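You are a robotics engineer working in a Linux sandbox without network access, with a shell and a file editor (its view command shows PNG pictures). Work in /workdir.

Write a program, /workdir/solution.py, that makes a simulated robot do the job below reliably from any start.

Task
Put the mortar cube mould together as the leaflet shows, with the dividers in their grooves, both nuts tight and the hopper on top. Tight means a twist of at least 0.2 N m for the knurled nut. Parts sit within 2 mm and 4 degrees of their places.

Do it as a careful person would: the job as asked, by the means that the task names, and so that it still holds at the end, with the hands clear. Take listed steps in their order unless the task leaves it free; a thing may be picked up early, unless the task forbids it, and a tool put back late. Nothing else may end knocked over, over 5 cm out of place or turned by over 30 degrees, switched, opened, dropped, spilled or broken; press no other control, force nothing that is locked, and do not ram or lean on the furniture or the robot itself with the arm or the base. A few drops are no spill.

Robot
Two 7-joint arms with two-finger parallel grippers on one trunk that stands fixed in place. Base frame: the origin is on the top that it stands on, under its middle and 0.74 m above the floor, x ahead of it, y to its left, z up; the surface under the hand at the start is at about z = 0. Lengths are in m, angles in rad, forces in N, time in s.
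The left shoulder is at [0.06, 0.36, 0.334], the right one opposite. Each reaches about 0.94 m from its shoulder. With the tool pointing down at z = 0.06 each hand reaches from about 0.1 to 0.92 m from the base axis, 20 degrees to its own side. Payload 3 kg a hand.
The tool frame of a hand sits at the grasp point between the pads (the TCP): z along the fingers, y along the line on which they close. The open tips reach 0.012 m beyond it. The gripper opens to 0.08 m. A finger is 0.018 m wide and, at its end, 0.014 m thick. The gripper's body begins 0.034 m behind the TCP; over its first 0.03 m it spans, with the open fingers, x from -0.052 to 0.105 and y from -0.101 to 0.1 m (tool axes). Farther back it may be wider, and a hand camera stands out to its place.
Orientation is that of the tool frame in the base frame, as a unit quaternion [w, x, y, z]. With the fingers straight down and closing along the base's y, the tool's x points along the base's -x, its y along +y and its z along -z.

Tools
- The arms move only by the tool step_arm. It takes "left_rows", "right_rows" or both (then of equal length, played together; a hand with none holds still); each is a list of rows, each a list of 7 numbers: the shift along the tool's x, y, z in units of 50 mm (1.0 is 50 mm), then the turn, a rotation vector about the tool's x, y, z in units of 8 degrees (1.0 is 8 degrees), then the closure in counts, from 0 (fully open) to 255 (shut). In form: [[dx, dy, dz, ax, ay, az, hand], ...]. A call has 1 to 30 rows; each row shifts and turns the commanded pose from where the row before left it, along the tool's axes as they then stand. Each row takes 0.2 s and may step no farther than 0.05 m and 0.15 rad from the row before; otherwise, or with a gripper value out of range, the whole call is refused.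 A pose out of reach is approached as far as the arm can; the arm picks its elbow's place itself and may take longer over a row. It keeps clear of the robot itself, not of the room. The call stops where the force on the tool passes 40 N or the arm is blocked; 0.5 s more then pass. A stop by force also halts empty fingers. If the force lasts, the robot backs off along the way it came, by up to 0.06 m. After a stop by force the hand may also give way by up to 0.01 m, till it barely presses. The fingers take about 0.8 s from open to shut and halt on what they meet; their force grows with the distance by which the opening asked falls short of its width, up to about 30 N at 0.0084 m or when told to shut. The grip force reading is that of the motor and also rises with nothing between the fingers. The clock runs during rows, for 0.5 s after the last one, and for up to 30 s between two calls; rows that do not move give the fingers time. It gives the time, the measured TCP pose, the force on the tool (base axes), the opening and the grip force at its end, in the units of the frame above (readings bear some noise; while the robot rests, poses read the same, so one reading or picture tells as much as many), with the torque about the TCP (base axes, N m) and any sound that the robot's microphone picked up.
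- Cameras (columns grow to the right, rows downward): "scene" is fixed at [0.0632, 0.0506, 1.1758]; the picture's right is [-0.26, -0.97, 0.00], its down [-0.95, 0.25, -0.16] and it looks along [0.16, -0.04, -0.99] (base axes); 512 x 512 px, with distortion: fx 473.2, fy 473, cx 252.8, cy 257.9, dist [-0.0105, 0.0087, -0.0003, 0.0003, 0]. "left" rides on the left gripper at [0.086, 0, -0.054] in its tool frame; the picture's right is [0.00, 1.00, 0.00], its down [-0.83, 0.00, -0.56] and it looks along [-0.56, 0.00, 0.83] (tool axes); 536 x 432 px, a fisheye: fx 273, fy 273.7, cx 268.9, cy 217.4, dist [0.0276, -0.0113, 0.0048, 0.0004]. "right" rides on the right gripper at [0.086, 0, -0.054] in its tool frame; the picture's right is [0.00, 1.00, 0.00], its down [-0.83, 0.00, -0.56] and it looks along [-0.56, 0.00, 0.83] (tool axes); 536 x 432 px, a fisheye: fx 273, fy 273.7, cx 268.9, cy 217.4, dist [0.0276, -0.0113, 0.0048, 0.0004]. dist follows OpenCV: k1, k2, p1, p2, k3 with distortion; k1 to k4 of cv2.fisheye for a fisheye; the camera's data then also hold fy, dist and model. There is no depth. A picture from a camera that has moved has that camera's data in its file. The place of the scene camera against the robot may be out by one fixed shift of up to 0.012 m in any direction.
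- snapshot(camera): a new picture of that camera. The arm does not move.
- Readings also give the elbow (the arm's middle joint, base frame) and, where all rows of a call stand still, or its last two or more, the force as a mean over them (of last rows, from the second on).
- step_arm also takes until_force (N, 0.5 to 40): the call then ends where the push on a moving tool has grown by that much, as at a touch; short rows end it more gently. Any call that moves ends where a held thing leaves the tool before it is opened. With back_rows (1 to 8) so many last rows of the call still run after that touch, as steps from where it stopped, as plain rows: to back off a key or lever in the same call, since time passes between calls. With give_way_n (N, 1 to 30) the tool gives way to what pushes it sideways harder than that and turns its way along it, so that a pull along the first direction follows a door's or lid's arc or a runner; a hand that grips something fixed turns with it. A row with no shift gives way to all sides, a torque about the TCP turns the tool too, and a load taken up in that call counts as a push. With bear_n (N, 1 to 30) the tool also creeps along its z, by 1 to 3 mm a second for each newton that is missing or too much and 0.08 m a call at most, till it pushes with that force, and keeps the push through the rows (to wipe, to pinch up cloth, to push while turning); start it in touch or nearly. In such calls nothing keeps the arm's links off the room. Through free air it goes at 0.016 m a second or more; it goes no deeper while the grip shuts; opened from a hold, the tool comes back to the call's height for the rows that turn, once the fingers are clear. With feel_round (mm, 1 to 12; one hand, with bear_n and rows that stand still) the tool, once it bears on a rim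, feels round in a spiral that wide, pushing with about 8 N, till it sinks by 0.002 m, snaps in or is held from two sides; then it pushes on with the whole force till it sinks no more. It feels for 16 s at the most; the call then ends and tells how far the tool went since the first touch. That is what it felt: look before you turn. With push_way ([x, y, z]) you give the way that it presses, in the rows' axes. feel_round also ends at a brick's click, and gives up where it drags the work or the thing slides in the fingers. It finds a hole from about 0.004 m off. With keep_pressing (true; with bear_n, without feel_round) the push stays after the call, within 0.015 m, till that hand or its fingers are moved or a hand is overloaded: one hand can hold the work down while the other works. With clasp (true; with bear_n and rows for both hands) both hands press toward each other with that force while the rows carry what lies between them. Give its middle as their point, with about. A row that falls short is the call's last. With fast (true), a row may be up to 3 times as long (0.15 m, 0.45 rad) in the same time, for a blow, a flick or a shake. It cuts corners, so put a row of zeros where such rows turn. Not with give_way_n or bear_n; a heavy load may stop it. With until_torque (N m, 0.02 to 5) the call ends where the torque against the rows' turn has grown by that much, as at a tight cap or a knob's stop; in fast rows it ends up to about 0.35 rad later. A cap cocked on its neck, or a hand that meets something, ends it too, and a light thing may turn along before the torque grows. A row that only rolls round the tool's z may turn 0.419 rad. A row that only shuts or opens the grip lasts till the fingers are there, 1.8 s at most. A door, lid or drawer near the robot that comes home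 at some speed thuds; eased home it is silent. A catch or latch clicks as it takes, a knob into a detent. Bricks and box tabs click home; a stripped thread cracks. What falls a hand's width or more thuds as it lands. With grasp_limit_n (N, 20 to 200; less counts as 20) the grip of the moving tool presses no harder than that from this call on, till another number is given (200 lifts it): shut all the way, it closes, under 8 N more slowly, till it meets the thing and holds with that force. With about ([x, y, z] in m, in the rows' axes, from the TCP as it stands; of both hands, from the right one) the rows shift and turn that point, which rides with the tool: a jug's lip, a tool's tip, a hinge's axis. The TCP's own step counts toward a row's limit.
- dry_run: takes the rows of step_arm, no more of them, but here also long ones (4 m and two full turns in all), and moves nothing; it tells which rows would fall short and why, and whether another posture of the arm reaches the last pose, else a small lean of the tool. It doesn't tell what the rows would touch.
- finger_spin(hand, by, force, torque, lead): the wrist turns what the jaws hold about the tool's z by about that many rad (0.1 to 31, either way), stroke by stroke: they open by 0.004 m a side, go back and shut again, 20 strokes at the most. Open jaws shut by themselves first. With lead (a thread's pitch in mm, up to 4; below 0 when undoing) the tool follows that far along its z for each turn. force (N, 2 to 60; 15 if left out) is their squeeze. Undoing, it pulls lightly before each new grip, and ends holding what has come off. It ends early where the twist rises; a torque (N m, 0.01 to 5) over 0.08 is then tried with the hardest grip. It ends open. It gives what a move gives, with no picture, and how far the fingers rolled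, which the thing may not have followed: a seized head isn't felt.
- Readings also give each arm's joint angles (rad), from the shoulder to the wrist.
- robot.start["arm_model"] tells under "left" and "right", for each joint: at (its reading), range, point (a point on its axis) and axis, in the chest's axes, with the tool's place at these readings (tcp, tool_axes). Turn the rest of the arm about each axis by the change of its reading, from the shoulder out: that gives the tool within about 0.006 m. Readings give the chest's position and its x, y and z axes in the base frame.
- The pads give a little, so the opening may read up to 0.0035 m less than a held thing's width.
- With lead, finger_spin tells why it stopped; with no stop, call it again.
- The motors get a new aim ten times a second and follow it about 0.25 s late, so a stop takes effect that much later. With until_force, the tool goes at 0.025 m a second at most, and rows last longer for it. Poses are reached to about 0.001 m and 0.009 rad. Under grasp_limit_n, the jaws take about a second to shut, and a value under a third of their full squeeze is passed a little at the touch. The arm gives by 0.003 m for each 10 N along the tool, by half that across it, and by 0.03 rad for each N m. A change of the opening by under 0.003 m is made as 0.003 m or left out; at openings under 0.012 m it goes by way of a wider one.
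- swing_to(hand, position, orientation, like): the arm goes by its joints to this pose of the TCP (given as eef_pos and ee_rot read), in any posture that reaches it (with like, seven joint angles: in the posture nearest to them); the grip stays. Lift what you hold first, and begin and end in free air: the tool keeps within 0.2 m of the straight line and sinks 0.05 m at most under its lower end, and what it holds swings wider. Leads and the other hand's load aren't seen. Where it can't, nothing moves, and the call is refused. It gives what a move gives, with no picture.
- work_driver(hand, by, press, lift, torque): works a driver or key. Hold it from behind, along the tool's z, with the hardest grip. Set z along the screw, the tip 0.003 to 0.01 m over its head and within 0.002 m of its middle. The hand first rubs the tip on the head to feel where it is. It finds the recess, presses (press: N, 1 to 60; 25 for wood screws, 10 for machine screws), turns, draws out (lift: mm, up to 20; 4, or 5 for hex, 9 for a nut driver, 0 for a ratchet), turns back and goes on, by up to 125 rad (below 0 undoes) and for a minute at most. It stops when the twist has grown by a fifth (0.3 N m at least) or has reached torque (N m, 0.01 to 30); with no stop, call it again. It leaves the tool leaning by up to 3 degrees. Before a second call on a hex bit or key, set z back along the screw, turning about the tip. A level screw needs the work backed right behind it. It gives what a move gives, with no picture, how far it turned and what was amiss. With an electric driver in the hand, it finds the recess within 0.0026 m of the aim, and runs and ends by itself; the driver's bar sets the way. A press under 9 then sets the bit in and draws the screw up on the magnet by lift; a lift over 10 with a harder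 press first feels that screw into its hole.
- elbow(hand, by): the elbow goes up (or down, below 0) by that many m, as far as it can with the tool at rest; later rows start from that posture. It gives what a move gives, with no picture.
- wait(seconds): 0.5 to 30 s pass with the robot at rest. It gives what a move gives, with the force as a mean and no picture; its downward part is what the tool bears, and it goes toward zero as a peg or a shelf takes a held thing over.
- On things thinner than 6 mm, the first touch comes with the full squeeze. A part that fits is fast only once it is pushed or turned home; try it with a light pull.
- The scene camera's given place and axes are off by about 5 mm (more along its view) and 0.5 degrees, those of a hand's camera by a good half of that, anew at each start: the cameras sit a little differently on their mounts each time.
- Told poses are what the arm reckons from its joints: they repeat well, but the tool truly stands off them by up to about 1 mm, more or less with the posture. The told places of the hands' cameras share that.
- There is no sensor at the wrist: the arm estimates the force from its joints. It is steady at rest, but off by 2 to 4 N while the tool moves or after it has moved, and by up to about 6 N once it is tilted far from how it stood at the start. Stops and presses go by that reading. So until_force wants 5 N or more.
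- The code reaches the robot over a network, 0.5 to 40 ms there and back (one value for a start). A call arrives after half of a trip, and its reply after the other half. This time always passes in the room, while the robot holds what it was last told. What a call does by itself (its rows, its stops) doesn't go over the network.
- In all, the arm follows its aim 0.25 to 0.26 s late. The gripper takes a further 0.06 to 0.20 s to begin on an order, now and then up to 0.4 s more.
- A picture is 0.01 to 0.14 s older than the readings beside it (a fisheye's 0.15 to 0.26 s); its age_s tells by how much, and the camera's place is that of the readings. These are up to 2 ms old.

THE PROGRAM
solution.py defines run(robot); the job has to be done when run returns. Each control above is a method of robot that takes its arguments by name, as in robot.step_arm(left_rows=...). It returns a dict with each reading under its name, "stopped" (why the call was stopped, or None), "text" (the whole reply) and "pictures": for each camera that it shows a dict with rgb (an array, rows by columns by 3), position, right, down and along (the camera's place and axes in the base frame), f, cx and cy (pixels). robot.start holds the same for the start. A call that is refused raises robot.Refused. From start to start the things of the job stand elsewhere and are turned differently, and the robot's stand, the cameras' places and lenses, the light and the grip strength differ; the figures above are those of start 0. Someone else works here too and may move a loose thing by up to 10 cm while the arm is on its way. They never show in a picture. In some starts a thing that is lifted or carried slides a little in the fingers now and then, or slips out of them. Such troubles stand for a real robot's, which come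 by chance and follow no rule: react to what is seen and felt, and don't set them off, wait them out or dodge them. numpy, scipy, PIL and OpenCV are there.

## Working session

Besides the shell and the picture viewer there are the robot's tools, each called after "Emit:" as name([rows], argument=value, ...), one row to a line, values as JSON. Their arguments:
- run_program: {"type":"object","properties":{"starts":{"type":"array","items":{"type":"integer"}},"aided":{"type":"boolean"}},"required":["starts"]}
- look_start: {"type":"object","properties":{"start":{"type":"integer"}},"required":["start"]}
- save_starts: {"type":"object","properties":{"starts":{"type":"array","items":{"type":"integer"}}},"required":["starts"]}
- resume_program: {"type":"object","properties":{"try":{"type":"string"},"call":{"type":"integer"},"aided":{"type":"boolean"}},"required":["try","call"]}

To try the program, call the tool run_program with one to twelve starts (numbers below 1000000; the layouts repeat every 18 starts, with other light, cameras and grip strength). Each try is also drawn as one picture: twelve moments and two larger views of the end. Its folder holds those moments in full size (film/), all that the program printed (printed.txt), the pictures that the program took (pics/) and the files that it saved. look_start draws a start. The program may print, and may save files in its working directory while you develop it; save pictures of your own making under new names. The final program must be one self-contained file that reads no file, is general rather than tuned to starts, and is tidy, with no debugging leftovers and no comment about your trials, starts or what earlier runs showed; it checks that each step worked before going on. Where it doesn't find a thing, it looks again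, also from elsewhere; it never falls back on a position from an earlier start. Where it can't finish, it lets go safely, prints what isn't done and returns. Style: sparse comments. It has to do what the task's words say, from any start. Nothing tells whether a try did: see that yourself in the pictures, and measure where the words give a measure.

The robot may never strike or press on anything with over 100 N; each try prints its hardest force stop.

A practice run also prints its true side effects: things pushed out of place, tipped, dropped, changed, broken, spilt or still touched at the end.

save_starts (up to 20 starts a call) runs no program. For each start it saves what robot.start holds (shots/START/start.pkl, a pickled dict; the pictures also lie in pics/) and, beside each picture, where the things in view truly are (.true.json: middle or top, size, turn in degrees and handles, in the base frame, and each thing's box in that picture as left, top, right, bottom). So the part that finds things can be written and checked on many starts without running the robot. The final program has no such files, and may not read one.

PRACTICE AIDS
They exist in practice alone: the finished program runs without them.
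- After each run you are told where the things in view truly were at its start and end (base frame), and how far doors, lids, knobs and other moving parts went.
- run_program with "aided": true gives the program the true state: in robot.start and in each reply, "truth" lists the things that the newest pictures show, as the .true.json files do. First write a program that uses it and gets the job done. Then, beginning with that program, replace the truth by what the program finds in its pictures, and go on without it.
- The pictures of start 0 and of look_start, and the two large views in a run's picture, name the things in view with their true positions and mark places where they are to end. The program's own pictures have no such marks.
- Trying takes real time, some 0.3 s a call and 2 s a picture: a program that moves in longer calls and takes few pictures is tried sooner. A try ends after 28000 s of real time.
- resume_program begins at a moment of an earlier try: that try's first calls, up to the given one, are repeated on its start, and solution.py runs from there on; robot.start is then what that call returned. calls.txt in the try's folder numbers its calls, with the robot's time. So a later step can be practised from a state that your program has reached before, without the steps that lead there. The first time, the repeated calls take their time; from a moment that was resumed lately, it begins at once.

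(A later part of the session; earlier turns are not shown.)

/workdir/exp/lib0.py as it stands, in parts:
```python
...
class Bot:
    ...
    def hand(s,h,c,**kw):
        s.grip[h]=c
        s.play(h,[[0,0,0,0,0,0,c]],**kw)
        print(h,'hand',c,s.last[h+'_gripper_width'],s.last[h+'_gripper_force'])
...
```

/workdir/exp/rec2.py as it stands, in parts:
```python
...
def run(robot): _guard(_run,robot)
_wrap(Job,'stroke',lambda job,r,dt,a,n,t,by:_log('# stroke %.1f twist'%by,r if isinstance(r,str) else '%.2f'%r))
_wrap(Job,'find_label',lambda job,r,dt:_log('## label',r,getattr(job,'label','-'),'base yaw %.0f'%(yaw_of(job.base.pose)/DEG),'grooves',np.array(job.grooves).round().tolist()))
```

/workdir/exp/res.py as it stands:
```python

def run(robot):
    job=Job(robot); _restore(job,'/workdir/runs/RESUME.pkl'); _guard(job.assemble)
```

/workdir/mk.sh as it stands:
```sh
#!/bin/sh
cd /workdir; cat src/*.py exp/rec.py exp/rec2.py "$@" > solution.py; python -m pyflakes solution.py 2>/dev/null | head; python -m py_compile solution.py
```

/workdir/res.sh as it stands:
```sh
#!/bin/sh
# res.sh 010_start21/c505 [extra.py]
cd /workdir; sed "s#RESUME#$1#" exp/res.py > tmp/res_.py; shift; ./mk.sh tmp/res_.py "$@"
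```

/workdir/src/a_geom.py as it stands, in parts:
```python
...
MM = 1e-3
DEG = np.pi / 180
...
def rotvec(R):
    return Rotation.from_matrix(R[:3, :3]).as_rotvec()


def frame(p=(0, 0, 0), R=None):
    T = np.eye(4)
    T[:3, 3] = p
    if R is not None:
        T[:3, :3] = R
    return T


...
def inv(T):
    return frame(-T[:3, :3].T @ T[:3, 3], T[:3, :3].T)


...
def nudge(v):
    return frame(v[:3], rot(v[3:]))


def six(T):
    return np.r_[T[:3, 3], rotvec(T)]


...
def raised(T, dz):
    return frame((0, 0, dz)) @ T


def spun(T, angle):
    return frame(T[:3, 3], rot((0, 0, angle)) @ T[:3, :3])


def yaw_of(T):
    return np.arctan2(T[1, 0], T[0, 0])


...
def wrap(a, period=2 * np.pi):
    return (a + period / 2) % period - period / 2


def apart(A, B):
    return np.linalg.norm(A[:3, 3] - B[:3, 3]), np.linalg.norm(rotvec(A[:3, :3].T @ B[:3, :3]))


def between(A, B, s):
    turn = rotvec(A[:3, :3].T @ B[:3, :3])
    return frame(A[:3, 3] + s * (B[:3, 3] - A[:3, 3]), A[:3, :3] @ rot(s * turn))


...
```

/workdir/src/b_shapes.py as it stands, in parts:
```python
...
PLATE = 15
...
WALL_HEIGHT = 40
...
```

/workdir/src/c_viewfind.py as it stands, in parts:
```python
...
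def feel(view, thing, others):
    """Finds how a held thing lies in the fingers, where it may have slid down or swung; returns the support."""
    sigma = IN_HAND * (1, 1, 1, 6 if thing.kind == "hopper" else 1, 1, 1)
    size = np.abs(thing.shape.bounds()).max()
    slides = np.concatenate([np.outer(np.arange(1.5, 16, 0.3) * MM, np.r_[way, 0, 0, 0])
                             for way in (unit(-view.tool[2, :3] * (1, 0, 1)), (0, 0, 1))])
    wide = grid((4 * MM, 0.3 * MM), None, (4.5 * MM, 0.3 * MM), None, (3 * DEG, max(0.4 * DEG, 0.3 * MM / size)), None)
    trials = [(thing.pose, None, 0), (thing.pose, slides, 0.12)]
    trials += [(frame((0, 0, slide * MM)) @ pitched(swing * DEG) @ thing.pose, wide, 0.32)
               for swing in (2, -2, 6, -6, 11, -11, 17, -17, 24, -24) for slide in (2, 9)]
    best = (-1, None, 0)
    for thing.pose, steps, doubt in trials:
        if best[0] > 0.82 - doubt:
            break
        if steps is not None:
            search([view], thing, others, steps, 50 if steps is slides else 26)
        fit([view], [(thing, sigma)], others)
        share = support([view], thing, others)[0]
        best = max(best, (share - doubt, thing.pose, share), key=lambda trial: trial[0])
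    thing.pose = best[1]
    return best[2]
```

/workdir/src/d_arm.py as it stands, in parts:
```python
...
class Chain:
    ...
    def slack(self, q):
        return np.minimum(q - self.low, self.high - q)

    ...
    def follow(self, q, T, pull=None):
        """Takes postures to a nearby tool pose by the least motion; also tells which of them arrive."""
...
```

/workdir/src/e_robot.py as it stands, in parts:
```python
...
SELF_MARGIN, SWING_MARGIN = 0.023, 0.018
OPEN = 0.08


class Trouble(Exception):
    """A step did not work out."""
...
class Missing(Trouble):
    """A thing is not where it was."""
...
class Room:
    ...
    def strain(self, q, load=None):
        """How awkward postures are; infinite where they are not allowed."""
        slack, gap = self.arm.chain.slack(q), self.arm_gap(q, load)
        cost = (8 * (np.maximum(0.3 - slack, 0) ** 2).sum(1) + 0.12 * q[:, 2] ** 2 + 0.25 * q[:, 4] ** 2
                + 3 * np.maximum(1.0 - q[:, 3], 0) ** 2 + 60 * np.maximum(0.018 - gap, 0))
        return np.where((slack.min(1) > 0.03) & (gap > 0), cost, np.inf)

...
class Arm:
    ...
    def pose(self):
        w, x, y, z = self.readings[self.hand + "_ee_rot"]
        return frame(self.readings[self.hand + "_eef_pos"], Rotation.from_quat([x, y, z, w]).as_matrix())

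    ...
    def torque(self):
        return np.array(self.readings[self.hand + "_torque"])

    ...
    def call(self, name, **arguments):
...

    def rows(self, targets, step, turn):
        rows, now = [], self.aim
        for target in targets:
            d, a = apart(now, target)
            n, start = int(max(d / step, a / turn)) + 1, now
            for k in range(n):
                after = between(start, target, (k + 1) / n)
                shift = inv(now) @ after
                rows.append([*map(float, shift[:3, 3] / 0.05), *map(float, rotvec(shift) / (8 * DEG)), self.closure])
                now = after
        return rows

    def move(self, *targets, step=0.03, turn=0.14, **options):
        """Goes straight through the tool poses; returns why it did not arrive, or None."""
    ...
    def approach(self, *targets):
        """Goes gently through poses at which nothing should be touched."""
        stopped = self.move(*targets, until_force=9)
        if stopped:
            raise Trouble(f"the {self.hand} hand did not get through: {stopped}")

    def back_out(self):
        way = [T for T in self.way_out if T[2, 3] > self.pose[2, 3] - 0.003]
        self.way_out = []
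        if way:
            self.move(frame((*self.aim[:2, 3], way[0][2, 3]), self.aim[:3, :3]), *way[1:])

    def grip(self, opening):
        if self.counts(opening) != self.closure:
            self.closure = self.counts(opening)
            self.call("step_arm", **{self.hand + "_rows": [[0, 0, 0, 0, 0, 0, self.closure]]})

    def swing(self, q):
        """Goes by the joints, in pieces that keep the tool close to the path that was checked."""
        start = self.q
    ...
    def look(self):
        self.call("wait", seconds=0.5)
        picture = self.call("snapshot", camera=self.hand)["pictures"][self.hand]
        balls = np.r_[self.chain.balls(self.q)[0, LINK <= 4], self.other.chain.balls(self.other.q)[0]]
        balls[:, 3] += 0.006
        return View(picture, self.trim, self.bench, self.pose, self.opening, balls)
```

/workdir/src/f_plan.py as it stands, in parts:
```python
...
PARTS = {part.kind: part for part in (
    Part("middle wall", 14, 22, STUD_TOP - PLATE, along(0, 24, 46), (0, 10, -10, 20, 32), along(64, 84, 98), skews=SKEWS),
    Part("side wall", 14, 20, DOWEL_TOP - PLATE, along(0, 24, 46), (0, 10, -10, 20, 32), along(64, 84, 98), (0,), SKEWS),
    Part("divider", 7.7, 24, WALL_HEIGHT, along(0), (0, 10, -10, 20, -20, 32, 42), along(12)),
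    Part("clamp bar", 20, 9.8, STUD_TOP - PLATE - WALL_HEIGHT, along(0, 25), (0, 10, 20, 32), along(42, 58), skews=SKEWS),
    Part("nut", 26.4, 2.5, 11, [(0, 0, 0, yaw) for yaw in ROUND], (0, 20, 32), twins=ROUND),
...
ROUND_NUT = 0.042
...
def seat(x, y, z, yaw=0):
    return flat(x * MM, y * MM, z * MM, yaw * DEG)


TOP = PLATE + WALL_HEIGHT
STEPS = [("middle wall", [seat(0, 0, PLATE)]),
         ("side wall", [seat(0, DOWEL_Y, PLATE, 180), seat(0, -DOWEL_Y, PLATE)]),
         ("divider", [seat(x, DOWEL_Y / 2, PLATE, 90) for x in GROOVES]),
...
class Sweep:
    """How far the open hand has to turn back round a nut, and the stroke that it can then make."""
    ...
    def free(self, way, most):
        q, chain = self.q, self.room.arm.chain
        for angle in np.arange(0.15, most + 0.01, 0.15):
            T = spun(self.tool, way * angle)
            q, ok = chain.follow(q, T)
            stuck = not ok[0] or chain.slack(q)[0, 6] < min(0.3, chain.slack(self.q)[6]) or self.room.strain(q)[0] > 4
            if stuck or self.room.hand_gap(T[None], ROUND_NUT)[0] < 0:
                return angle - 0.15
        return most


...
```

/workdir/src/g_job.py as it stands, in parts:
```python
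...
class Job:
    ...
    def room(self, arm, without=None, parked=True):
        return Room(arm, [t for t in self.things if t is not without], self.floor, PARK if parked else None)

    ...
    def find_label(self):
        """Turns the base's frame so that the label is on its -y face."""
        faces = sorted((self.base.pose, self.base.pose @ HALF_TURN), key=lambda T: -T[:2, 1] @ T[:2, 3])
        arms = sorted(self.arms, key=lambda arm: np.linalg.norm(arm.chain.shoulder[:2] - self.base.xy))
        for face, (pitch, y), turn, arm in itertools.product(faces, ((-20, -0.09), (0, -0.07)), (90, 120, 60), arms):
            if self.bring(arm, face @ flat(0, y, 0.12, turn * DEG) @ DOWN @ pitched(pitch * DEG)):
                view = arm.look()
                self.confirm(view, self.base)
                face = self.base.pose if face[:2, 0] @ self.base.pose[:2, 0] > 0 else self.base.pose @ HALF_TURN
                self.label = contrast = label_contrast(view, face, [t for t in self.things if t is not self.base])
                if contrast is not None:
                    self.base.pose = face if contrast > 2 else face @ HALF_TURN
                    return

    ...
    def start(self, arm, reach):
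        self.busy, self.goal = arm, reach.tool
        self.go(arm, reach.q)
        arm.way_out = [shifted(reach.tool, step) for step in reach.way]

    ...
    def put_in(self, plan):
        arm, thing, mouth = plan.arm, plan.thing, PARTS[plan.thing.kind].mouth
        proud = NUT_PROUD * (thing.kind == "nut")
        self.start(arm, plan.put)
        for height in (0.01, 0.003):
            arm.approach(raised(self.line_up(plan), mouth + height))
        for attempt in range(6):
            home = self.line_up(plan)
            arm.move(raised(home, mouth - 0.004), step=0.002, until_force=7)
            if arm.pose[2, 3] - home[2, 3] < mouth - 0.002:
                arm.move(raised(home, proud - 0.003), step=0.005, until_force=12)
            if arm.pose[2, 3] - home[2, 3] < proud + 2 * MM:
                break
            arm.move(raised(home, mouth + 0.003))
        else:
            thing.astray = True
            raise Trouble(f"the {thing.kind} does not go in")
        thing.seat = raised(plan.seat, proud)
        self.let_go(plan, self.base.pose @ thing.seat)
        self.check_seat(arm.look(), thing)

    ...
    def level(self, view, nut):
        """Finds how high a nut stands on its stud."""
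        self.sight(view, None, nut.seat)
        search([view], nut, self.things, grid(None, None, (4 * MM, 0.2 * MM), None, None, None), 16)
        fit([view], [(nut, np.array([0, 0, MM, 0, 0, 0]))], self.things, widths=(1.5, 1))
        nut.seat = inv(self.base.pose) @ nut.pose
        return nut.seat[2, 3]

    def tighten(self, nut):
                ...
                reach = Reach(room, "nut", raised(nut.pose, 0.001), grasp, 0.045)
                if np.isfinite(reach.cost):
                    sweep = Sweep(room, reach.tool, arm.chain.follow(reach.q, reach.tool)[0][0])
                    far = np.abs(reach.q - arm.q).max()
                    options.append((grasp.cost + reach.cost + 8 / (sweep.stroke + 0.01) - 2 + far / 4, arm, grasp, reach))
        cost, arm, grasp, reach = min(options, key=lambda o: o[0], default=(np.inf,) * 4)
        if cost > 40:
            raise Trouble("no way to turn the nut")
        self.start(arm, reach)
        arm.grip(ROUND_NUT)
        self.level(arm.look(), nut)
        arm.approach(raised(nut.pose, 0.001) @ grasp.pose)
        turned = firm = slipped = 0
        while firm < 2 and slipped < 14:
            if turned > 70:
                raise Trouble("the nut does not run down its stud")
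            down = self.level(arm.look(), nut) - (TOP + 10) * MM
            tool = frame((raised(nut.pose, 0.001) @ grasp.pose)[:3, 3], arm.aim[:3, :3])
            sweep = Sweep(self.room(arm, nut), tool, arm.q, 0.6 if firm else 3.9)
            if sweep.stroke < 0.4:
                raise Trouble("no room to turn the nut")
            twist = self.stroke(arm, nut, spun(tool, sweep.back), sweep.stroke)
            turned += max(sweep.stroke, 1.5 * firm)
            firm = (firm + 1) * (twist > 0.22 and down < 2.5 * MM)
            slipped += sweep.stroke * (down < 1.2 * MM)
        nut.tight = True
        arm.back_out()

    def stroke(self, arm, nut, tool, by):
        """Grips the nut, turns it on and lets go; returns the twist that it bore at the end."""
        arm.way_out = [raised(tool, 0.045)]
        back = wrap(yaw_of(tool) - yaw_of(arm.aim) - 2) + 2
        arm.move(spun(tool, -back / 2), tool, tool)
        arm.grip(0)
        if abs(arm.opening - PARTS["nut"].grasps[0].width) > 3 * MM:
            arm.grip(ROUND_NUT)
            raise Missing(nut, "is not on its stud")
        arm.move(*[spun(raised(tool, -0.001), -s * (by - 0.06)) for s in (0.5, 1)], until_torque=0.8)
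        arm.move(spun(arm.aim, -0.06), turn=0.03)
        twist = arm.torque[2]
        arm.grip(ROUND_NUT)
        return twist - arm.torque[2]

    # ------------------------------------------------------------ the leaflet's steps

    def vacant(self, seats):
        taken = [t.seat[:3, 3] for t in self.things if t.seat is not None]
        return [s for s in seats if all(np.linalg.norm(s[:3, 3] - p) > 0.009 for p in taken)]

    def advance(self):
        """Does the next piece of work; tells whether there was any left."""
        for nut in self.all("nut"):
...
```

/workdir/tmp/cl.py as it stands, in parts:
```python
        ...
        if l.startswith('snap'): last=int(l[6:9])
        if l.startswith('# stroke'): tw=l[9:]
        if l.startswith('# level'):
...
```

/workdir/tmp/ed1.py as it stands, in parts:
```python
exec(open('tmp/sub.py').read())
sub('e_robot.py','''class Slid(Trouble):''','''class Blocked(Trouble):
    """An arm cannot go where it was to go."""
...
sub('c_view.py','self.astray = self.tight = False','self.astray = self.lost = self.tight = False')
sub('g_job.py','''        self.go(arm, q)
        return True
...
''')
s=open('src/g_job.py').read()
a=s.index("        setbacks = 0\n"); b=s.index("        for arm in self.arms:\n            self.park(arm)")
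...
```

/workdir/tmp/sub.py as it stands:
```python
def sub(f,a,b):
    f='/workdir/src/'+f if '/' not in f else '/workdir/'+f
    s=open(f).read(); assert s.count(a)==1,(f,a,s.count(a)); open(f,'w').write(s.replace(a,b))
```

```bash
cd /workdir; export OMP_NUM_THREADS=1; cp -r src tmp/src_ctx5; python - <<'E'
exec(open('tmp/sub.py').read())
s=open('src/g_job.py').read()
a=s.index("        self.start(arm, reach)\n        arm.grip(ROUND_NUT)"); b=s.index("    # ------------------------------------------------------------ the leaflet's steps")
s=s[:a]+'''        self.start(arm, reach)
        arm.grip(ROUND_NUT)
        self.level(arm.look(), nut)
        arm.approach(self.round_nut(nut, grasp))
        for _ in range(9):
            left = self.level(arm.look(), nut) - NUT_SEAT
            tool = frame(self.round_nut(nut, grasp)[:3, 3], arm.aim[:3, :3])
            sweep = Sweep(self.room(arm, nut), tool, arm.q)
            if sweep.stroke < 0.6:
                raise Trouble("no room to turn the nut")
            tool, by = spun(tool, sweep.back), np.clip(left / PITCH + 0.2, 0.5, 2.4) * 2 * np.pi
            if left < 1.5 * MM and self.stroke(arm, nut, spun(tool, min(0, 0.6 - sweep.stroke)), 0.6, 4) > TIGHT:
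                nut.tight = True
                return arm.back_out()
            strokes = int(np.ceil(by / sweep.stroke))
            for _ in range(strokes):
                self.stroke(arm, nut, tool, by / strokes)
        raise Trouble("the nut does not get tight")

    @staticmethod
    def round_nut(nut, grasp):
        """The tool pose for turning a nut, with the fingertips well above the clamp bar."""
        return raised(nut.pose, max(MM, 3.5 * MM + NUT_SEAT - nut.seat[2, 3])) @ grasp.pose

    def stroke(self, arm, nut, tool, by, steps=1):
        """Grips the nut, turns it on and lets go; returns the most twist that it bore after one of the steps."""
        arm.way_out = [raised(tool, 0.045)]
        back = wrap(yaw_of(tool) - yaw_of(arm.aim) - 2) + 2
        arm.move(spun(tool, -back / 2), tool, tool)
        arm.grip(0)
        if abs(arm.opening - PARTS["nut"].grasps[0].width) > 3 * MM:
            arm.grip(ROUND_NUT)
            raise Missing(nut, "is not on its stud")
        twists = []
        for angles in np.linspace(0, by, 2 * steps + 1)[1:].reshape(-1, 2):
            arm.move(*[spun(raised(tool, -a * PITCH / 5), -a) for a in angles], until_torque=0.9)
            twists.append(arm.torque[2])
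        arm.grip(ROUND_NUT)
        return max(twists) - arm.torque[2]

'''+s[b:]
open('src/g_job.py','w').write(s)
sub('f_plan.py','''TOP = PLATE + WALL_HEIGHT
''','''TOP = PLATE + WALL_HEIGHT
NUT_SEAT, PITCH, TIGHT = (TOP + 10) * MM, 1 * MM, 0.27
''')
sub('g_job.py','contrast > 2 else','contrast > 1.45 else')
sub('g_job.py','''                arm.move(raised(home, proud - 0.003), step=0.005, until_force=12)
''','''                arm.move(*[raised(home, proud + z * MM) for z in (3, 1.7, 0.4, -0.9, -2.2)], step=0.005, until_force=12)
''')
sub('e_robot.py','''            self.call("step_arm", **{self.hand + "_rows": [[0, 0, 0, 0, 0, 0, self.closure]]})
''','''            self.call("step_arm", **{self.hand + "_rows": [[0, 0, 0, 0, 0, 0, self.closure]]})
            if opening:
                self.aim = frame(self.pose[:3, 3], self.aim[:3, :3])
''')
sub('c_viewfind.py','''    trials = [(thing.pose, None, 0), (thing.pose, slides, 0.12)]
''','''    trials = [(thing.pose, None, 0), (thing.pose, wide * (0.8, 1, 0.5, 1, 0.4, 1), 0.1), (thing.pose, slides, 0.12)]
''')
sub('exp/rec2.py',"lambda job,r,dt,a,n,t,by:","lambda job,r,dt,a,n,t,by,*_:")
E
cat exp/t_job.py; grep -n "^## c" runs/016_start53/log.txt | cut -c1-80 | sed -n '15,18p';  for s in 37 48 49; do grep "^## c.*plan nut" runs/016_start$s/log.txt | head -1 | cut -c1-80; done
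```

```text
# offline: plans and routes of the whole job, with arms that teleport
exec(open('/workdir/exp/t_plan.py').read().split("if __name__")[0])
def setq(a,q):
    T=a.chain.tools(q)[0]; a.readings[a.hand+'_joint angles']=list(q); a.readings[a.hand+'_eef_pos']=list(T[:3,3])
    x,y,z,w=Rotation.from_matrix(T[:3,:3]).as_quat(); a.readings[a.hand+'_ee_rot']=[w,x,y,z]; a.aim=T
SW=[0,0.]
def _swing(a,q): SW[0]+=1; SW[1]+=np.abs(q-a.q)[:6].max(); setq(a,q)
Arm.swing=_swing
def slide(a,*Ts):
    for T in Ts:
        A=a.pose; n=int(apart(A,T)[0]/.02)+1
        for k in range(n): setq(a,a.chain.follow(a.q,between(A,T,(k+1)/n))[0][0])
def sim(n,things=None,steps=STEPS):
    job=Job(Fake(n)); job.things=things or scene(n); job.floor=0; t0=time.time(); line=f'{n}:'; SW[:]=0,0; slow=0
    for a in job.arms: setq(a,PARK)
    for kind,seats in steps:
        seats=list(seats); line+=f' | {kind[:3]}'
        for _ in range(8):
            if not seats: break
            t1=time.time(); p=Planner(job,kind,seats).best(); slow=max(slow,time.time()-t1)
            if p is None:
                t=[t for t in job.all(kind) if t.seat is None][0]; line+=f' NONE{t.xy}'; t.seat=seats.pop(0); t.pose=job.base.pose@t.seat; continue
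            a,t,g=p.arm,p.thing,p.grasp.held; pit=round(np.arcsin(g[2,0])/DEG)
            line+=f' {a.hand[0].upper()}{p.cost:.1f}'+(f'p{pit}' if pit else '')+(f'o{g[0,3]*1e3:.0f}' if abs(g[0,3])>.01 else '')+('f' if abs(p.pick.q[4])>1.5 else '')+('F' if abs(p.put.q[4])>1.5 else '')+('w' if len(p.pick.way)>1 else '')+(f's{p.grasp.skew}' if p.grasp.skew else '')+('>' if p.seat is None else '')
            def go(q,tag):
                try: job.go(a,q); return ''
                except Trouble: setq(a.other,PARK); setq(a,q); return ' NOWAY'+tag
            line+=go(p.pick.q,'1'); a.readings[a.hand+'_gripper_width']=p.grasp.width
            a.held=t; t.hand=a; t.pose=inv(g)
            line+=go(p.put.q,'2'); a.readings[a.hand+'_gripper_width']=p.put.opening
            a.held=t.hand=None; t.seat=p.seat; t.pose=p.place if p.seat is None else job.base.pose@p.seat
            slide(a,raised(t.pose@g,.07))
            if p.seat is not None: seats=[s for s in seats if np.linalg.norm(s[:3,3]-p.seat[:3,3])>MM]
    print(line,f'| {time.time()-t0:.0f}s max plan {slow:.0f}s swings {SW[0]} {SW[1]:.0f}rad',flush=True)
if __name__=='__main__':
    for n in map(int,sys.argv[1:]): sim(n)
674:## c470 plan clamp bar left 1.6 from [227 -272] grasp [25 0] pitch 0 skew 0 
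724:## c504 plan nut left 0.0 from [217 -198] grasp [0 0] pitch 0 skew 0 seat [-
854:## c592 tighten Missing('the nut is not on its stud') cpu 2
855:## c592 TROUBLE Missing('the nut is not on its stud')
## c459 plan nut right 0.2 from [375 232] grasp [0 0] pitch 0 skew 0 seat [98 0]
## c485 plan nut left 0.0 from [425 593] grasp [0 0] pitch 0 skew 0 seat [98 0] 
## c496 plan nut right 0.0 from [351 246] grasp [0 0] pitch 0 skew 0 seat [-98 0
```

```bash
cd /workdir; python - <<'E'
exec(open('tmp/sub.py').read())
sub('g_job.py','''        arm.move(spun(tool, -back / 2), tool, tool)
''','''        if arm.move(spun(tool, -back / 2), tool, tool, until_force=12):
            raise Trouble("the open hand does not get round the nut")
''')
sub('g_job.py','''            arm.move(*[spun(raised(tool, -a * PITCH / 5), -a) for a in angles], until_torque=0.9)
            twists.append(arm.torque[2])
''','''            stopped = arm.move(*[spun(raised(tool, -a * PITCH / 5), -a) for a in angles], until_torque=0.9)
            twists.append(arm.torque[2])
            if stopped:
                break
''')
E
./res.sh 016_start49/c496
```

```text
(no output)
```

Emit:
resume_program(try="016_start49", call=496)

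```text
start 49: the program ran to its end; ended at 1277 s after 356 calls; force stops 1, the hardest at 40 N; side effects: none; picture: runs/017_start49/film.png
truly, at the start (base frame, m): mould base middle [0.44, -0.185, 0.038], turned -178.0 degrees; mould middle wall middle [0.23, -0.25, 0.02], turned -99.0 degrees; mould side wall middle [0.14, 0.109, 0.02], turned -23.0 degrees; mould side wall middle [0.238, -0.498, 0.02], turned 102.0 degrees; mould divider middle [0.397, 0.17, 0.026], turned -97.0 degrees; mould divider middle [0.392, 0.132, 0.026], turned -97.0 degrees; mould divider middle [0.387, 0.095, 0.026], turned -97.0 degrees; mould divider middle [0.382, 0.057, 0.026], turned -97.0 degrees; clamp bar middle [0.574, 0.204, 0.009], turned -76.0 degrees; mould divider middle [0.369, -0.341, 0.026], turned -85.0 degrees; mould divider middle [0.373, -0.379, 0.026], turned -85.0 degrees; mould divider middle [0.376, -0.417, 0.026], turned -85.0 degrees; mould divider middle [0.38, -0.455, 0.026], turned -85.0 degrees; clamp bar middle [0.61, 0.155, 0.009], turned 96.0 degrees; filling hopper middle [0.503, -0.363, 0.02], turned -88.0 degrees; knurled nut middle [0.281, 0.098, 0.009], turned -130.0 degrees
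truly, at the end (base frame, m): mould base middle [0.44, -0.185, 0.038], turned -178.0 degrees; mould middle wall middle [0.441, -0.185, 0.035], turned 2.0 degrees; mould side wall middle [0.442, -0.239, 0.035], turned 2.0 degrees; mould side wall middle [0.438, -0.131, 0.035], turned -178.0 degrees; mould divider middle [0.466, -0.211, 0.035], turned 2.0 degrees; mould divider middle [0.417, -0.213, 0.035], turned -178.0 degrees; mould divider middle [0.514, -0.209, 0.035], turned -178.0 degrees; mould divider middle [0.37, -0.215, 0.035], turned -178.0 degrees; clamp bar middle [0.343, -0.189, 0.056], turned -178.0 degrees; mould divider middle [0.511, -0.155, 0.035], turned 2.0 degrees; mould divider middle [0.416, -0.159, 0.035], turned 2.0 degrees; mould divider middle [0.368, -0.161, 0.035], turned 2.0 degrees; mould divider middle [0.463, -0.158, 0.035], turned 2.0 degrees; clamp bar middle [0.539, -0.181, 0.056], turned -178.0 degrees; filling hopper middle [0.441, -0.185, 0.068], turned 2.0 degrees; knurled nut middle [0.342, -0.189, 0.074], turned 0.0 degrees
the open hand does not get round the nut
the open hand does not get round the nut
the open hand does not get round the nut
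the open hand does not get round the nut
the open hand does not get round the nut
the open hand does not get round the nut
the open hand does not get round the nut
the open hand does not get round the nut
the open hand does not get round the nut
the open hand does not get round the nut
the open hand does not get round the nut
the open hand does not get round the nut
```

```bash
cd /workdir; ls runs | tail -2; sed 's/stops so far.*//' runs/017_start49/log.txt > tmp/l.txt; grep "^# stroke\|^# level\|^##" tmp/l.txt | sed 's/# stroke //; s/ twist /:/; s/# level \([0-9.]*\).*/L\1/; s/## c[0-9]* tighten.*//; s/Trouble(.the open hand.*/OPEN/' | tr '\n' ' ' | cut -c1-2500; echo; grep "until_force=12" tmp/l.txt | grep touch | head -5 | cut -c1-200; sed -n '/def stroke/,/return max/p' src/g_job.py
```

```text
016_start53
017_start49
## c0 plan nut right 0.0 from [351 246] grasp [0 0] pitch 0 skew 0 seat [-98 0] cpu 1 ## seated nut  [0.3 0.7 0.5] [-0.1 -0.3 0.0] [0.76 291.07] L71.5 L71.7 3.8:0.20 3.8:-0.25 3.8:-0.04 3.8:0.01 L69.1 3.8:0.00 3.8:0.00 3.8:OPEN  ## c67 TROUBLE OPEN L68.7 L68.3 3.8:-0.07 3.8:0.02 3.8:0.00 3.8:OPEN  ## c87 TROUBLE OPEN L67.0 L66.5 0.6:OPEN  ## c95 TROUBLE OPEN L65.9 L65.6 0.6:OPEN  ## c109 TROUBLE OPEN L65.5 L66.1 0.6:0.14 2.7:-0.01 2.7:0.20 2.7:OPEN  ## c136 TROUBLE OPEN L64.8 L64.9 0.6:OPEN  ## c145 TROUBLE OPEN L66.2 L66.0 0.6:OPEN  ## c158 TROUBLE OPEN L64.8 L65.1 0.6:0.54  ## c178 plan nut left 0.2 from [280 98] grasp [0 0] pitch 0 skew 0 seat [98 0] cpu 1 ## seated nut  [0.0 -0.2 0.1] [0.2 -0.1 0.0] [0.75 278.14] L71.3 L71.2 3.8:0.00 3.8:0.11 3.8:-0.03 3.8:OPEN  ## c233 TROUBLE OPEN L69.4 L68.9 3.8:0.01 3.8:0.01 3.8:0.03 3.8:0.06 L67.3 3.8:OPEN  ## c259 TROUBLE OPEN L66.3 L66.5 0.6:OPEN  ## c267 TROUBLE OPEN L66.6 L66.6 3.9:-0.04 3.9:-0.02 3.9:0.36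 L65.5 0.6:OPEN  ## c291 TROUBLE OPEN L65.5 L65.3 0.6:OPEN  ## c305 TROUBLE OPEN L65.0 L65.4 0.6:0.41  ## c323 plan hopper right 0.1 from [504 -363] grasp [0 -48] pitch 0 skew 0 seat [0 0] cpu 0 ## seated hopper  [0.2 0.1 0.1] [0.4 0.2 0.0] [0.95 2271.92] ## c356 end 

    def stroke(self, arm, nut, tool, by, steps=1):
        """Grips the nut, turns it on and lets go; returns the most twist that it bore after one of the steps."""
        arm.way_out = [raised(tool, 0.045)]
        back = wrap(yaw_of(tool) - yaw_of(arm.aim) - 2) + 2
        if arm.move(spun(tool, -back / 2), tool, tool, until_force=12):
            raise Trouble("the open hand does not get round the nut")
        arm.grip(0)
        if abs(arm.opening - PARTS["nut"].grasps[0].width) > 3 * MM:
            arm.grip(ROUND_NUT)
            raise Missing(nut, "is not on its stud")
        twists = []
        for angles in np.linspace(0, by, 2 * steps + 1)[1:].reshape(-1, 2):
            stopped = arm.move(*[spun(raised(tool, -a * PITCH / 5), -a) for a in angles], until_torque=0.9)
            twists.append(arm.torque[2])
            if stopped:
                break
        arm.grip(ROUND_NUT)
        return max(twists) - arm.torque[2]
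```

```bash
cd /workdir; grep -B1 "^# stroke.*open hand" tmp/l.txt | grep "^c" | head -6 | cut -c1-330; grep -B8 "^# stroke 0.6 twist 0" tmp/l.txt | cut -c1-120 | grep -v "^--"; grep -B4 "twist -0.25\|3.8 twist 0.20" tmp/l.txt | cut -c1-120
```

```text
c67 725s step_arm r n=29 until_force=12 p=[543.0 -186.5 85.8] F=[0.8 0.2 -1.5] Tz=0.13 w=0.0416
c87 779s step_arm r n=29 until_force=12 p=[540.3 -188.4 83.7] F=[0.8 -0.5 0.0] Tz=-0.02 w=0.0416
c95 792s step_arm r n=23 until_force=12 p=[538.0 -179.8 83.1] F=[-0.4 0.9 0.9] Tz=-0.01 w=0.0416 | right hand out of reach, approached as far as the arm can: row 13 (row 13: joint 7 at its end (1 is at the shoulder); short by 0.0 m and 0.105 rad)
c109 820s step_arm l n=1 until_force=12 p=[538.8 -180.1 83.0] F=[2.2 -1.8 1.4] Tz=0.14 w=0.0406
c136 878s step_arm r n=21 until_force=12 p=[533.3 -175.5 84.0] F=[0.4 -0.8 -0.2] Tz=0.09 w=0.0423
c145 895s step_arm r n=5 until_force=12 p=[539.0 -180.1 83.0] F=[1.5 0.0 0.5] Tz=0.1 w=0.0423 | right hand out of reach, approached as far as the arm can: row 1 (row 1: joint 7 at its end (1 is at the shoulder); short by 0.001 m and 0.07 rad)
# level 66.1 [0.62 339.75]
c121 840s step_arm r n=7 until_force=12 p=[539.0 -179.7 83.2] F=[0.7 -0.1 -1.3] Tz=0.07 w=0.0416
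c122 841s step_arm r n=1  p=[538.3 -180.3 83.2] F=[-2.1 -2.4 -0.9] Tz=0.08 w=0.0262
c123 842s step_arm r n=2 until_torque=0.9 p=[538.3 -180.3 83.2] F=[-2.4 -0.4 0.6] Tz=0.02 w=0.0262
c124 843s step_arm r n=2 until_torque=0.9 p=[538.2 -180.3 83.2] F=[-2.9 0.2 -1.3] Tz=0.06 w=0.0262
c125 844s step_arm r n=2 until_torque=0.9 p=[538.2 -180.3 83.2] F=[-2.6 -0.1 -0.4] Tz=-0.01 w=0.0262
c126 845s step_arm r n=2 until_torque=0.9 p=[538.2 -180.3 83.1] F=[-4.3 0.5 0.0] Tz=0.08 w=0.0262
c127 846s step_arm r n=1  p=[538.2 -180.4 83.1] F=[-0.1 0.8 -1.7] Tz=-0.06 w=0.0423
# stroke 0.6 twist 0.14
# level 65.1 [0.69 335.76]
c171 944s step_arm r n=9 until_force=12 p=[539.0 -179.4 82.8] F=[0.9 -1.7 -0.7] Tz=0.13 w=0.0423
c172 945s step_arm r n=1  p=[538.2 -179.9 82.8] F=[-1.4 -3.1 -1.1] Tz=0.08 w=0.0259
c173 946s step_arm r n=2 until_torque=0.9 p=[538.5 -180.8 82.8] F=[-0.1 -3.0 0.1] Tz=0.42 w=0.0255
c174 947s step_arm r n=2 until_torque=0.9 p=[538.2 -180.3 82.8] F=[-2.4 -2.3 -0.5] Tz=0.6 w=0.0259
c175 948s step_arm r n=2 until_torque=0.9 p=[538.3 -180.5 82.8] F=[-4.3 -1.5 1.0] Tz=0.24 w=0.0262
c176 949s step_arm r n=2 until_torque=0.9 p=[538.3 -180.1 82.6] F=[-0.8 -0.9 -0.8] Tz=0.22 w=0.0259
c177 950s step_arm r n=1  p=[539.3 -180.1 82.8] F=[1.5 1.0 -0.9] Tz=0.06 w=0.0416
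# stroke 0.6 twist 0.54
# level 65.4 [0.74 341.91]
c316 1231s step_arm l n=7 until_force=12 p=[341.9 -187.7 83.2] F=[2.7 0.9 1.8] Tz=0.01 w=0.042
c317 1232s step_arm l n=1  p=[341.6 -188.1 83.2] F=[-0.3 -1.3 2.2] Tz=0.1 w=0.0262
c318 1233s step_arm l n=2 until_torque=0.9 p=[341.7 -188.2 83.2] F=[0.7 0.0 1.3] Tz=0.34 w=0.0262
c319 1234s step_arm l n=2 until_torque=0.9 p=[341.8 -188.1 83.2] F=[2.8 0.2 2.8] Tz=0.09 w=0.0255
c320 1235s step_arm l n=2 until_torque=0.9 p=[341.8 -188.0 83.2] F=[1.7 -1.0 1.5] Tz=0.54 w=0.0255
c321 1236s step_arm l n=2 until_torque=0.9 p=[342.0 -187.9 83.2] F=[2.2 -0.9 2.4] Tz=0.52 w=0.0262
c322 1237s step_arm l n=1  p=[341.9 -187.9 83.2] F=[1.3 -1.3 2.4] Tz=0.13 w=0.0423
# stroke 0.6 twist 0.41
c41 634s step_arm r n=7 until_force=12 p=[538.7 -180.2 87.6] F=[0.8 0.4 -2.5] Tz=0.15 w=0.042
c42 634s step_arm r n=1  p=[538.3 -180.5 87.5] F=[-0.6 -2.8 -1.1] Tz=0.14 w=0.0262
c43 641s step_arm r n=28 until_torque=0.9 p=[538.0 -179.6 86.8] F=[-2.0 2.8 -2.1] Tz=0.25 w=0.0262
c44 642s step_arm r n=1  p=[538.7 -180.4 87.6] F=[1.8 1.1 -1.3] Tz=0.05 w=0.0423
# stroke 3.8 twist 0.20
c45 648s step_arm r n=29 until_force=12 p=[538.8 -179.8 87.2] F=[0.5 0.5 -1.1] Tz=-0.01 w=0.0423
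c46 649s step_arm r n=1  p=[538.4 -180.0 86.9] F=[-1.8 -2.1 -0.6] Tz=0.03 w=0.0262
c47 656s step_arm r n=28 until_torque=0.9 p=[538.3 -180.2 86.4] F=[0.9 2.3 -3.4] Tz=-0.05 w=0.0262
c48 658s step_arm r n=1  p=[538.1 -179.8 85.3] F=[-0.1 -0.4 0.2] Tz=0.2 w=0.0423
# stroke 3.8 twist -0.25
```

```bash
cd /workdir; grep -E "^c(5[6-9]|6[0-7]|7[4-9]|8[0-7]|9[0-5]) " tmp/l.txt | cut -c1-230
```

```text
c56 688s step_arm r n=1  p=[538.0 -179.4 86.6] F=[0.5 -0.4 0.4] Tz=0.18 w=0.0416
c57 689s wait r n=0 seconds=0.5 p=[538.0 -179.3 86.6] F=[0.5 -0.3 0.2] Tz=0.18 w=0.0416
c59 695s step_arm r n=29 until_force=12 p=[539.9 -181.8 85.6] F=[-0.3 -0.4 -0.7] Tz=0.13 w=0.0416
c60 696s step_arm r n=1  p=[539.4 -182.1 85.4] F=[-1.4 -1.8 -0.4] Tz=0.2 w=0.0259
c61 702s step_arm r n=28 until_torque=0.9 p=[538.0 -178.0 84.9] F=[-5.3 6.0 -0.9] Tz=0.06 w=0.0255
c62 704s step_arm r n=1  p=[538.0 -178.0 84.8] F=[0.6 -1.8 -0.9] Tz=0.06 w=0.0416
c63 710s step_arm r n=29 until_force=12 p=[541.6 -183.2 85.4] F=[0.2 -1.1 -1.1] Tz=0.09 w=0.0416
c64 712s step_arm r n=1  p=[541.0 -184.0 85.8] F=[-1.3 -1.0 0.0] Tz=-0.09 w=0.0259
c65 718s step_arm r n=28 until_torque=0.9 p=[538.3 -177.6 85.2] F=[-7.1 11.0 0.0] Tz=0.09 w=0.0255
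c66 719s step_arm r n=1  p=[538.3 -177.5 85.2] F=[1.3 -0.7 -0.2] Tz=0.09 w=0.0416
c67 725s step_arm r n=29 until_force=12 p=[543.0 -186.5 85.8] F=[0.8 0.2 -1.5] Tz=0.13 w=0.0416
c75 734s step_arm r n=3 until_force=12 p=[538.7 -181.1 83.6] F=[1.4 0.1 -1.2] Tz=0.1 w=0.0416
c76 736s step_arm r n=1  p=[539.0 -180.7 83.7] F=[3.5 1.7 -0.6] Tz=0.09 w=0.0262
c77 742s step_arm r n=28 until_torque=0.9 p=[538.0 -179.3 83.0] F=[0.6 4.8 -1.4] Tz=-0.08 w=0.0262
c78 743s step_arm r n=1  p=[538.1 -179.3 83.0] F=[0.4 -0.5 -1.9] Tz=-0.01 w=0.0423
c79 750s step_arm r n=29 until_force=12 p=[539.1 -182.8 85.3] F=[0.5 -0.8 0.1] Tz=0.07 w=0.0423
c80 750s step_arm r n=1  p=[539.9 -181.8 85.4] F=[3.8 1.0 -0.1] Tz=0.02 w=0.0262
c81 757s step_arm r n=28 until_torque=0.9 p=[537.9 -179.3 84.9] F=[-3.5 5.3 -0.7] Tz=0.1 w=0.0255
c82 758s step_arm r n=1  p=[537.9 -179.3 84.9] F=[0.9 -1.6 -0.7] Tz=0.08 w=0.0416
c83 764s step_arm r n=29 until_force=12 p=[539.2 -184.3 83.7] F=[0.3 -1.8 -1.0] Tz=0.02 w=0.0416
c84 766s step_arm r n=1  p=[540.8 -182.7 84.2] F=[4.6 2.5 0.1] Tz=0.01 w=0.0255
c85 772s step_arm r n=28 until_torque=0.9 p=[537.7 -177.4 83.6] F=[-1.7 15.6 -2.1] Tz=0.15 w=0.0255
c86 773s step_arm r n=1  p=[537.7 -177.3 83.5] F=[-0.5 -1.7 -2.4] Tz=0.15 w=0.0416
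c87 779s step_arm r n=29 until_force=12 p=[540.3 -188.4 83.7] F=[0.8 -0.5 0.0] Tz=-0.02 w=0.0416
c90 784s wait r n=0 seconds=0.5 p=[538.7 -181.6 128.3] F=[1.4 -0.2 -1.3] Tz=-0.02 w=0.0416
c92 786s step_arm r n=2 until_force=9 p=[538.9 -180.9 82.9] F=[0.5 0.4 -0.8] Tz=0.15 w=0.0416
c93 788s wait r n=0 seconds=0.5 p=[538.9 -180.9 83.2] F=[0.5 0.6 -0.7] Tz=0.16 w=0.0416
c95 792s step_arm r n=23 until_force=12 p=[538.0 -179.8 83.1] F=[-0.4 0.9 0.9] Tz=-0.01 w=0.0416 | right hand out of reach, approached as far as the arm can: row 13 (row 13: joint 7 at its end (1 is at the shoulder); short by 0.0 
```

```bash
cd /workdir; python - <<'E'
exec(open('tmp/sub.py').read())
sub('e_robot.py','''            if opening:
                self.aim = frame(self.pose[:3, 3], self.aim[:3, :3])
''','')
sub('e_robot.py','''    def rows(self, targets, step, turn):
        rows, now = [], self.aim
        for target in targets:
            d, a = apart(now, target)
            n, start = int(max(d / step, a / turn)) + 1, now
            for k in range(n):
                after = between(start, target, (k + 1) / n)
                shift = inv(now) @ after
                rows.append([*map(float, shift[:3, 3] / 0.05), *map(float, rotvec(shift) / (8 * DEG)), self.closure])
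                now = after
        return rows
''','''    def rows(self, targets, step, turn):
        """Rows of three decimals, each of which makes up for the rounding of those before it."""
        rows, now = [], self.aim
        for start, target in zip((self.aim, *targets), targets):
            d, a = apart(start, target)
            n = int(max(d / step, a / turn)) + 1
            for k in range(n):
                row = np.round(six(inv(now) @ between(start, target, (k + 1) / n)) / ROW_UNITS, 3)
                rows.append([*row.tolist(), self.closure])
                now = now @ nudge(row * ROW_UNITS)
        return rows
''')
sub('e_robot.py','''OPEN = 0.08
''','''OPEN = 0.08
ROW_UNITS = np.array([0.05] * 3 + [8 * DEG] * 3)
''')
sub('f_plan.py','''            T = spun(self.tool, way * angle)
            q, ok = chain.follow(q, T)
            stuck = not ok[0] or chain.slack(q)[0, 6] < min(0.3, chain.slack(self.q)[6]) or self.room.strain(q)[0] > 4
''','''            T, slack = spun(self.tool, way * angle), min(0.3, chain.slack(q).ravel()[6])
            q, ok = chain.follow(q, T)
            stuck = not ok[0] or chain.slack(q)[0, 6] < slack or self.room.strain(q)[0] > 4
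''')
sub('g_job.py',"tool, tool, until_force=12):","tool, tool, until_force=14):")
E
./res.sh 016_start49/c496
```

```text
(no output)
```

Emit:
resume_program(try="016_start49", call=496)

```text
start 49: the program ran to its end; ended at 1097 s after 247 calls; force stops 0; side effects: none; picture: runs/018_start49/film.png
truly, at the start (base frame, m): mould base middle [0.44, -0.185, 0.038], turned -178.0 degrees; mould middle wall middle [0.23, -0.25, 0.02], turned -99.0 degrees; mould side wall middle [0.14, 0.109, 0.02], turned -23.0 degrees; mould side wall middle [0.238, -0.498, 0.02], turned 102.0 degrees; mould divider middle [0.397, 0.17, 0.026], turned -97.0 degrees; mould divider middle [0.392, 0.132, 0.026], turned -97.0 degrees; mould divider middle [0.387, 0.095, 0.026], turned -97.0 degrees; mould divider middle [0.382, 0.057, 0.026], turned -97.0 degrees; clamp bar middle [0.574, 0.204, 0.009], turned -76.0 degrees; mould divider middle [0.369, -0.341, 0.026], turned -85.0 degrees; mould divider middle [0.373, -0.379, 0.026], turned -85.0 degrees; mould divider middle [0.376, -0.417, 0.026], turned -85.0 degrees; mould divider middle [0.38, -0.455, 0.026], turned -85.0 degrees; clamp bar middle [0.61, 0.155, 0.009], turned 96.0 degrees; filling hopper middle [0.503, -0.363, 0.02], turned -88.0 degrees; knurled nut middle [0.281, 0.098, 0.009], turned -130.0 degrees
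truly, at the end (base frame, m): mould base middle [0.44, -0.185, 0.038], turned -178.0 degrees; mould middle wall middle [0.44, -0.185, 0.035], turned 2.0 degrees; mould side wall middle [0.442, -0.239, 0.035], turned 2.0 degrees; mould side wall middle [0.438, -0.131, 0.035], turned -178.0 degrees; mould divider middle [0.466, -0.211, 0.035], turned 2.0 degrees; mould divider middle [0.417, -0.213, 0.035], turned -178.0 degrees; mould divider middle [0.514, -0.209, 0.035], turned -178.0 degrees; mould divider middle [0.369, -0.215, 0.035], turned -178.0 degrees; clamp bar middle [0.343, -0.189, 0.056], turned -178.0 degrees; mould divider middle [0.511, -0.155, 0.035], turned 2.0 degrees; mould divider middle [0.416, -0.159, 0.035], turned 2.0 degrees; mould divider middle [0.368, -0.161, 0.035], turned 2.0 degrees; mould divider middle [0.463, -0.157, 0.035], turned 2.0 degrees; clamp bar middle [0.539, -0.18, 0.056], turned -178.0 degrees; filling hopper middle [0.441, -0.185, 0.068], turned 2.0 degrees; knurled nut middle [0.342, -0.188, 0.074], turned -1.0 degrees
```

```bash
cd /workdir; cat > tmp/nut.sh <<'E'
sed 's/stops so far.*//' runs/$1/log.txt > tmp/l.txt; grep "^# stroke\|^# level\|TROUBLE" tmp/l.txt | sed 's/# stroke //; s/ twist /:/; s/# level \([0-9.]*\).*/L\1/; s/Trouble(.the open hand.*/OPEN/' | tr '\n' ' ' | cut -c1-1500; echo
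E
sh tmp/nut.sh 018_start49; grep "until_force=14" tmp/l.txt | sed 's/.*p=//; s/ F=.*//' | tr '\n' ' '
```

```text
L71.5 L71.5 3.8:-0.01 3.8:0.00 3.8:0.10 3.8:0.02 L69.0 3.8:-0.01 3.8:0.00 3.8:0.01 3.8:0.03 L66.5 0.6:0.26 3.5:0.00 3.5:0.00 3.5:0.27 L65.1 0.6:0.27 3.1:0.06 L65.3 0.6:0.35 L71.3 L71.3 3.8:0.03 3.8:0.02 3.8:-0.01 3.8:0.03 L68.8 3.8:0.00 3.8:0.03 3.8:0.00 3.8:-0.04 L66.6 3.8:-0.06 3.8:0.15 3.8:0.31 L65.2 0.6:0.40 

[538.3 -179.4 87.0] [538.4 -179.8 86.9] [538.2 -179.2 86.4] [538.3 -179.3 87.0] [539.6 -179.1 83.8] [539.8 -178.8 83.5] [539.9 -178.7 83.7] [539.7 -179.0 83.6] [539.8 -179.0 81.1] [540.2 -178.9 81.0] [540.0 -178.7 80.5] [539.9 -179.1 80.8] [540.4 -178.1 80.6] [539.6 -178.8 80.0] [539.6 -178.3 79.4] [342.8 -188.5 86.3] [342.4 -188.4 86.6] [342.9 -188.2 86.4] [343.0 -188.5 85.8] [341.6 -187.4 83.3] [342.3 -186.9 83.2] [341.8 -187.4 83.0] [341.8 -187.5 82.8] [341.5 -187.2 80.4] [341.6 -187.6 80.7] [341.4 -187.6 80.4] [342.0 -187.6 80.1] 
```

```bash
cd /workdir; awk '/## seated nut/{f=1} f' tmp/l.txt | grep -v "^snap\|# stroke" | sed 's/step_arm r//; s/until_//; s/Tz=.*w=/w=/; s/seat off.*//' | sed -n '20,62p' | cut -c1-110; ls -la --time-style=full-iso runs/018_start49/{s000.pkl,log.txt,film.png,c0.pkl} | cut -c30-
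```

```text
c50 664s  n=1  p=[537.8 -179.5 86.3] F=[-0.3 -0.8 -0.4] w=0.0262
c51 670s  n=28 torque=0.9 p=[538.0 -181.0 85.6] F=[-0.7 -3.0 0.6] w=0.0259
c52 671s  n=1  p=[538.0 -179.9 85.5] F=[1.0 -0.2 -2.2] w=0.042
c53 677s  n=29 force=14 p=[538.3 -179.3 87.0] F=[0.6 0.3 -0.2] w=0.042
c54 678s  n=1  p=[537.6 -179.6 86.8] F=[-1.7 -2.7 -0.2] w=0.0255
c55 684s  n=28 torque=0.9 p=[538.2 -181.1 86.2] F=[1.6 -3.4 3.0] w=0.0255
c56 686s  n=1  p=[538.2 -181.1 86.1] F=[1.4 -1.0 -1.4] w=0.0416
c57 687s wait r n=0 seconds=0.5 p=[538.2 -181.1 86.2] F=[1.5 -1.0 -1.4] w=0.0416
# sight [0.87 4528.36] [441.2 -184.1 0.3][0.1 0.0 -177.6] 
# level 69.0 [0.56 344.67]
c59 693s  n=29 force=14 p=[539.6 -179.1 83.8] F=[0.5 -0.5 -1.2] w=0.0416
c60 694s  n=1  p=[538.3 -180.3 83.0] F=[-3.1 -3.2 -1.4] w=0.0259
c61 700s  n=28 torque=0.9 p=[538.1 -179.8 82.5] F=[-5.8 -2.1 4.6] w=0.0255
c62 702s  n=1  p=[538.1 -179.9 82.4] F=[2.8 0.1 0.5] w=0.0416
c63 708s  n=29 force=14 p=[539.8 -178.8 83.5] F=[1.1 -0.1 -0.5] w=0.0416
c64 710s  n=1  p=[538.2 -180.1 82.9] F=[-3.9 -3.7 1.4] w=0.0259
c65 716s  n=28 torque=0.9 p=[538.3 -181.1 82.3] F=[-6.8 -7.8 2.4] w=0.0255
c66 717s  n=1  p=[538.2 -181.1 82.3] F=[0.3 -1.3 -1.1] w=0.0416
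c67 723s  n=29 force=14 p=[539.9 -178.7 83.7] F=[1.4 -0.4 -2.0] w=0.0416
c68 725s  n=1  p=[538.1 -179.8 83.1] F=[-5.0 -2.0 0.1] w=0.0262
c69 731s  n=28 torque=0.9 p=[538.3 -181.5 82.5] F=[-6.3 -6.5 3.1] w=0.0255
c70 733s  n=1  p=[538.3 -181.5 82.4] F=[1.4 -0.5 0.0] w=0.0416
c71 739s  n=29 force=14 p=[539.7 -179.0 83.6] F=[1.8 -1.4 -1.0] w=0.0416
c72 740s  n=1  p=[538.3 -180.2 83.1] F=[-4.3 -4.3 -0.7] w=0.0262
c73 746s  n=28 torque=0.9 p=[538.1 -181.3 82.4] F=[-5.6 -6.8 1.6] w=0.0255
c74 748s  n=1  p=[538.1 -181.4 82.4] F=[1.9 -0.3 -1.6] w=0.0416
c75 749s wait r n=0 seconds=0.5 p=[538.1 -181.4 82.4] F=[1.9 -0.3 -1.6] w=0.0416
# sight [0.85 4360.39] [441.6 -184.1 0.2][0.1 -0.0 -177.5] 
# level 66.5 [0.45 344.16]
c77 751s  n=7 force=14 p=[539.8 -179.0 81.1] F=[0.8 -0.2 0.0] w=0.0416
c78 752s  n=1  p=[538.3 -180.2 80.5] F=[-4.0 -3.1 0.0] w=0.0259
c79 753s  n=2 torque=0.9 p=[538.5 -180.7 80.5] F=[-5.6 -6.1 -0.8] w=0.0255
c80 754s  n=2 torque=0.9 p=[538.5 -180.8 80.5] F=[-3.7 -6.4 0.1] w=0.0255
c81 755s  n=2 torque=0.9 p=[538.4 -180.8 80.5] F=[-6.6 -6.1 -0.2] w=0.0255
c82 756s  n=2 torque=0.9 p=[538.3 -180.7 80.5] F=[-5.1 -3.4 -0.5] w=0.0255
c83 757s  n=1  p=[538.3 -180.8 80.4] F=[0.7 0.3 -0.5] w=0.0416
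c84 763s  n=29 force=14 p=[540.2 -178.9 81.0] F=[1.6 1.0 -1.2] w=0.0416
c85 765s  n=1  p=[538.5 -180.5 80.3] F=[-2.4 -1.6 -2.0] w=0.0262
c86 770s  n=26 torque=0.9 p=[538.3 -179.7 79.9] F=[-6.0 -4.0 1.3] w=0.0262
c87 772s  n=1  p=[538.3 -179.8 79.8] F=[0.6 -0.6 -0.8] w=0.0423
c88 778s  n=27 force=14 p=[540.0 -178.7 80.5] F=[0.1 -1.2 -1.1] w=0.0423
c89 779s  n=1  p=[538.5 -180.3 80.6] F=[-3.9 -2.8 0.8] w=0.0259
c90 785s  n=26 torque=0.9 p=[538.1 -179.7 80.2] F=[-7.4 -1.6 1.4] w=0.0255
125 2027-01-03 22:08:58.005001733 +0000 runs/018_start49/c0.pkl
712 1970-01-01 00:00:00.000000000 +0000 runs/018_start49/film.png
771 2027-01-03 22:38:29.581664854 +0000 runs/018_start49/log.txt
495 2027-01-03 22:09:14.641149434 +0000 runs/018_start49/s000.pkl
```

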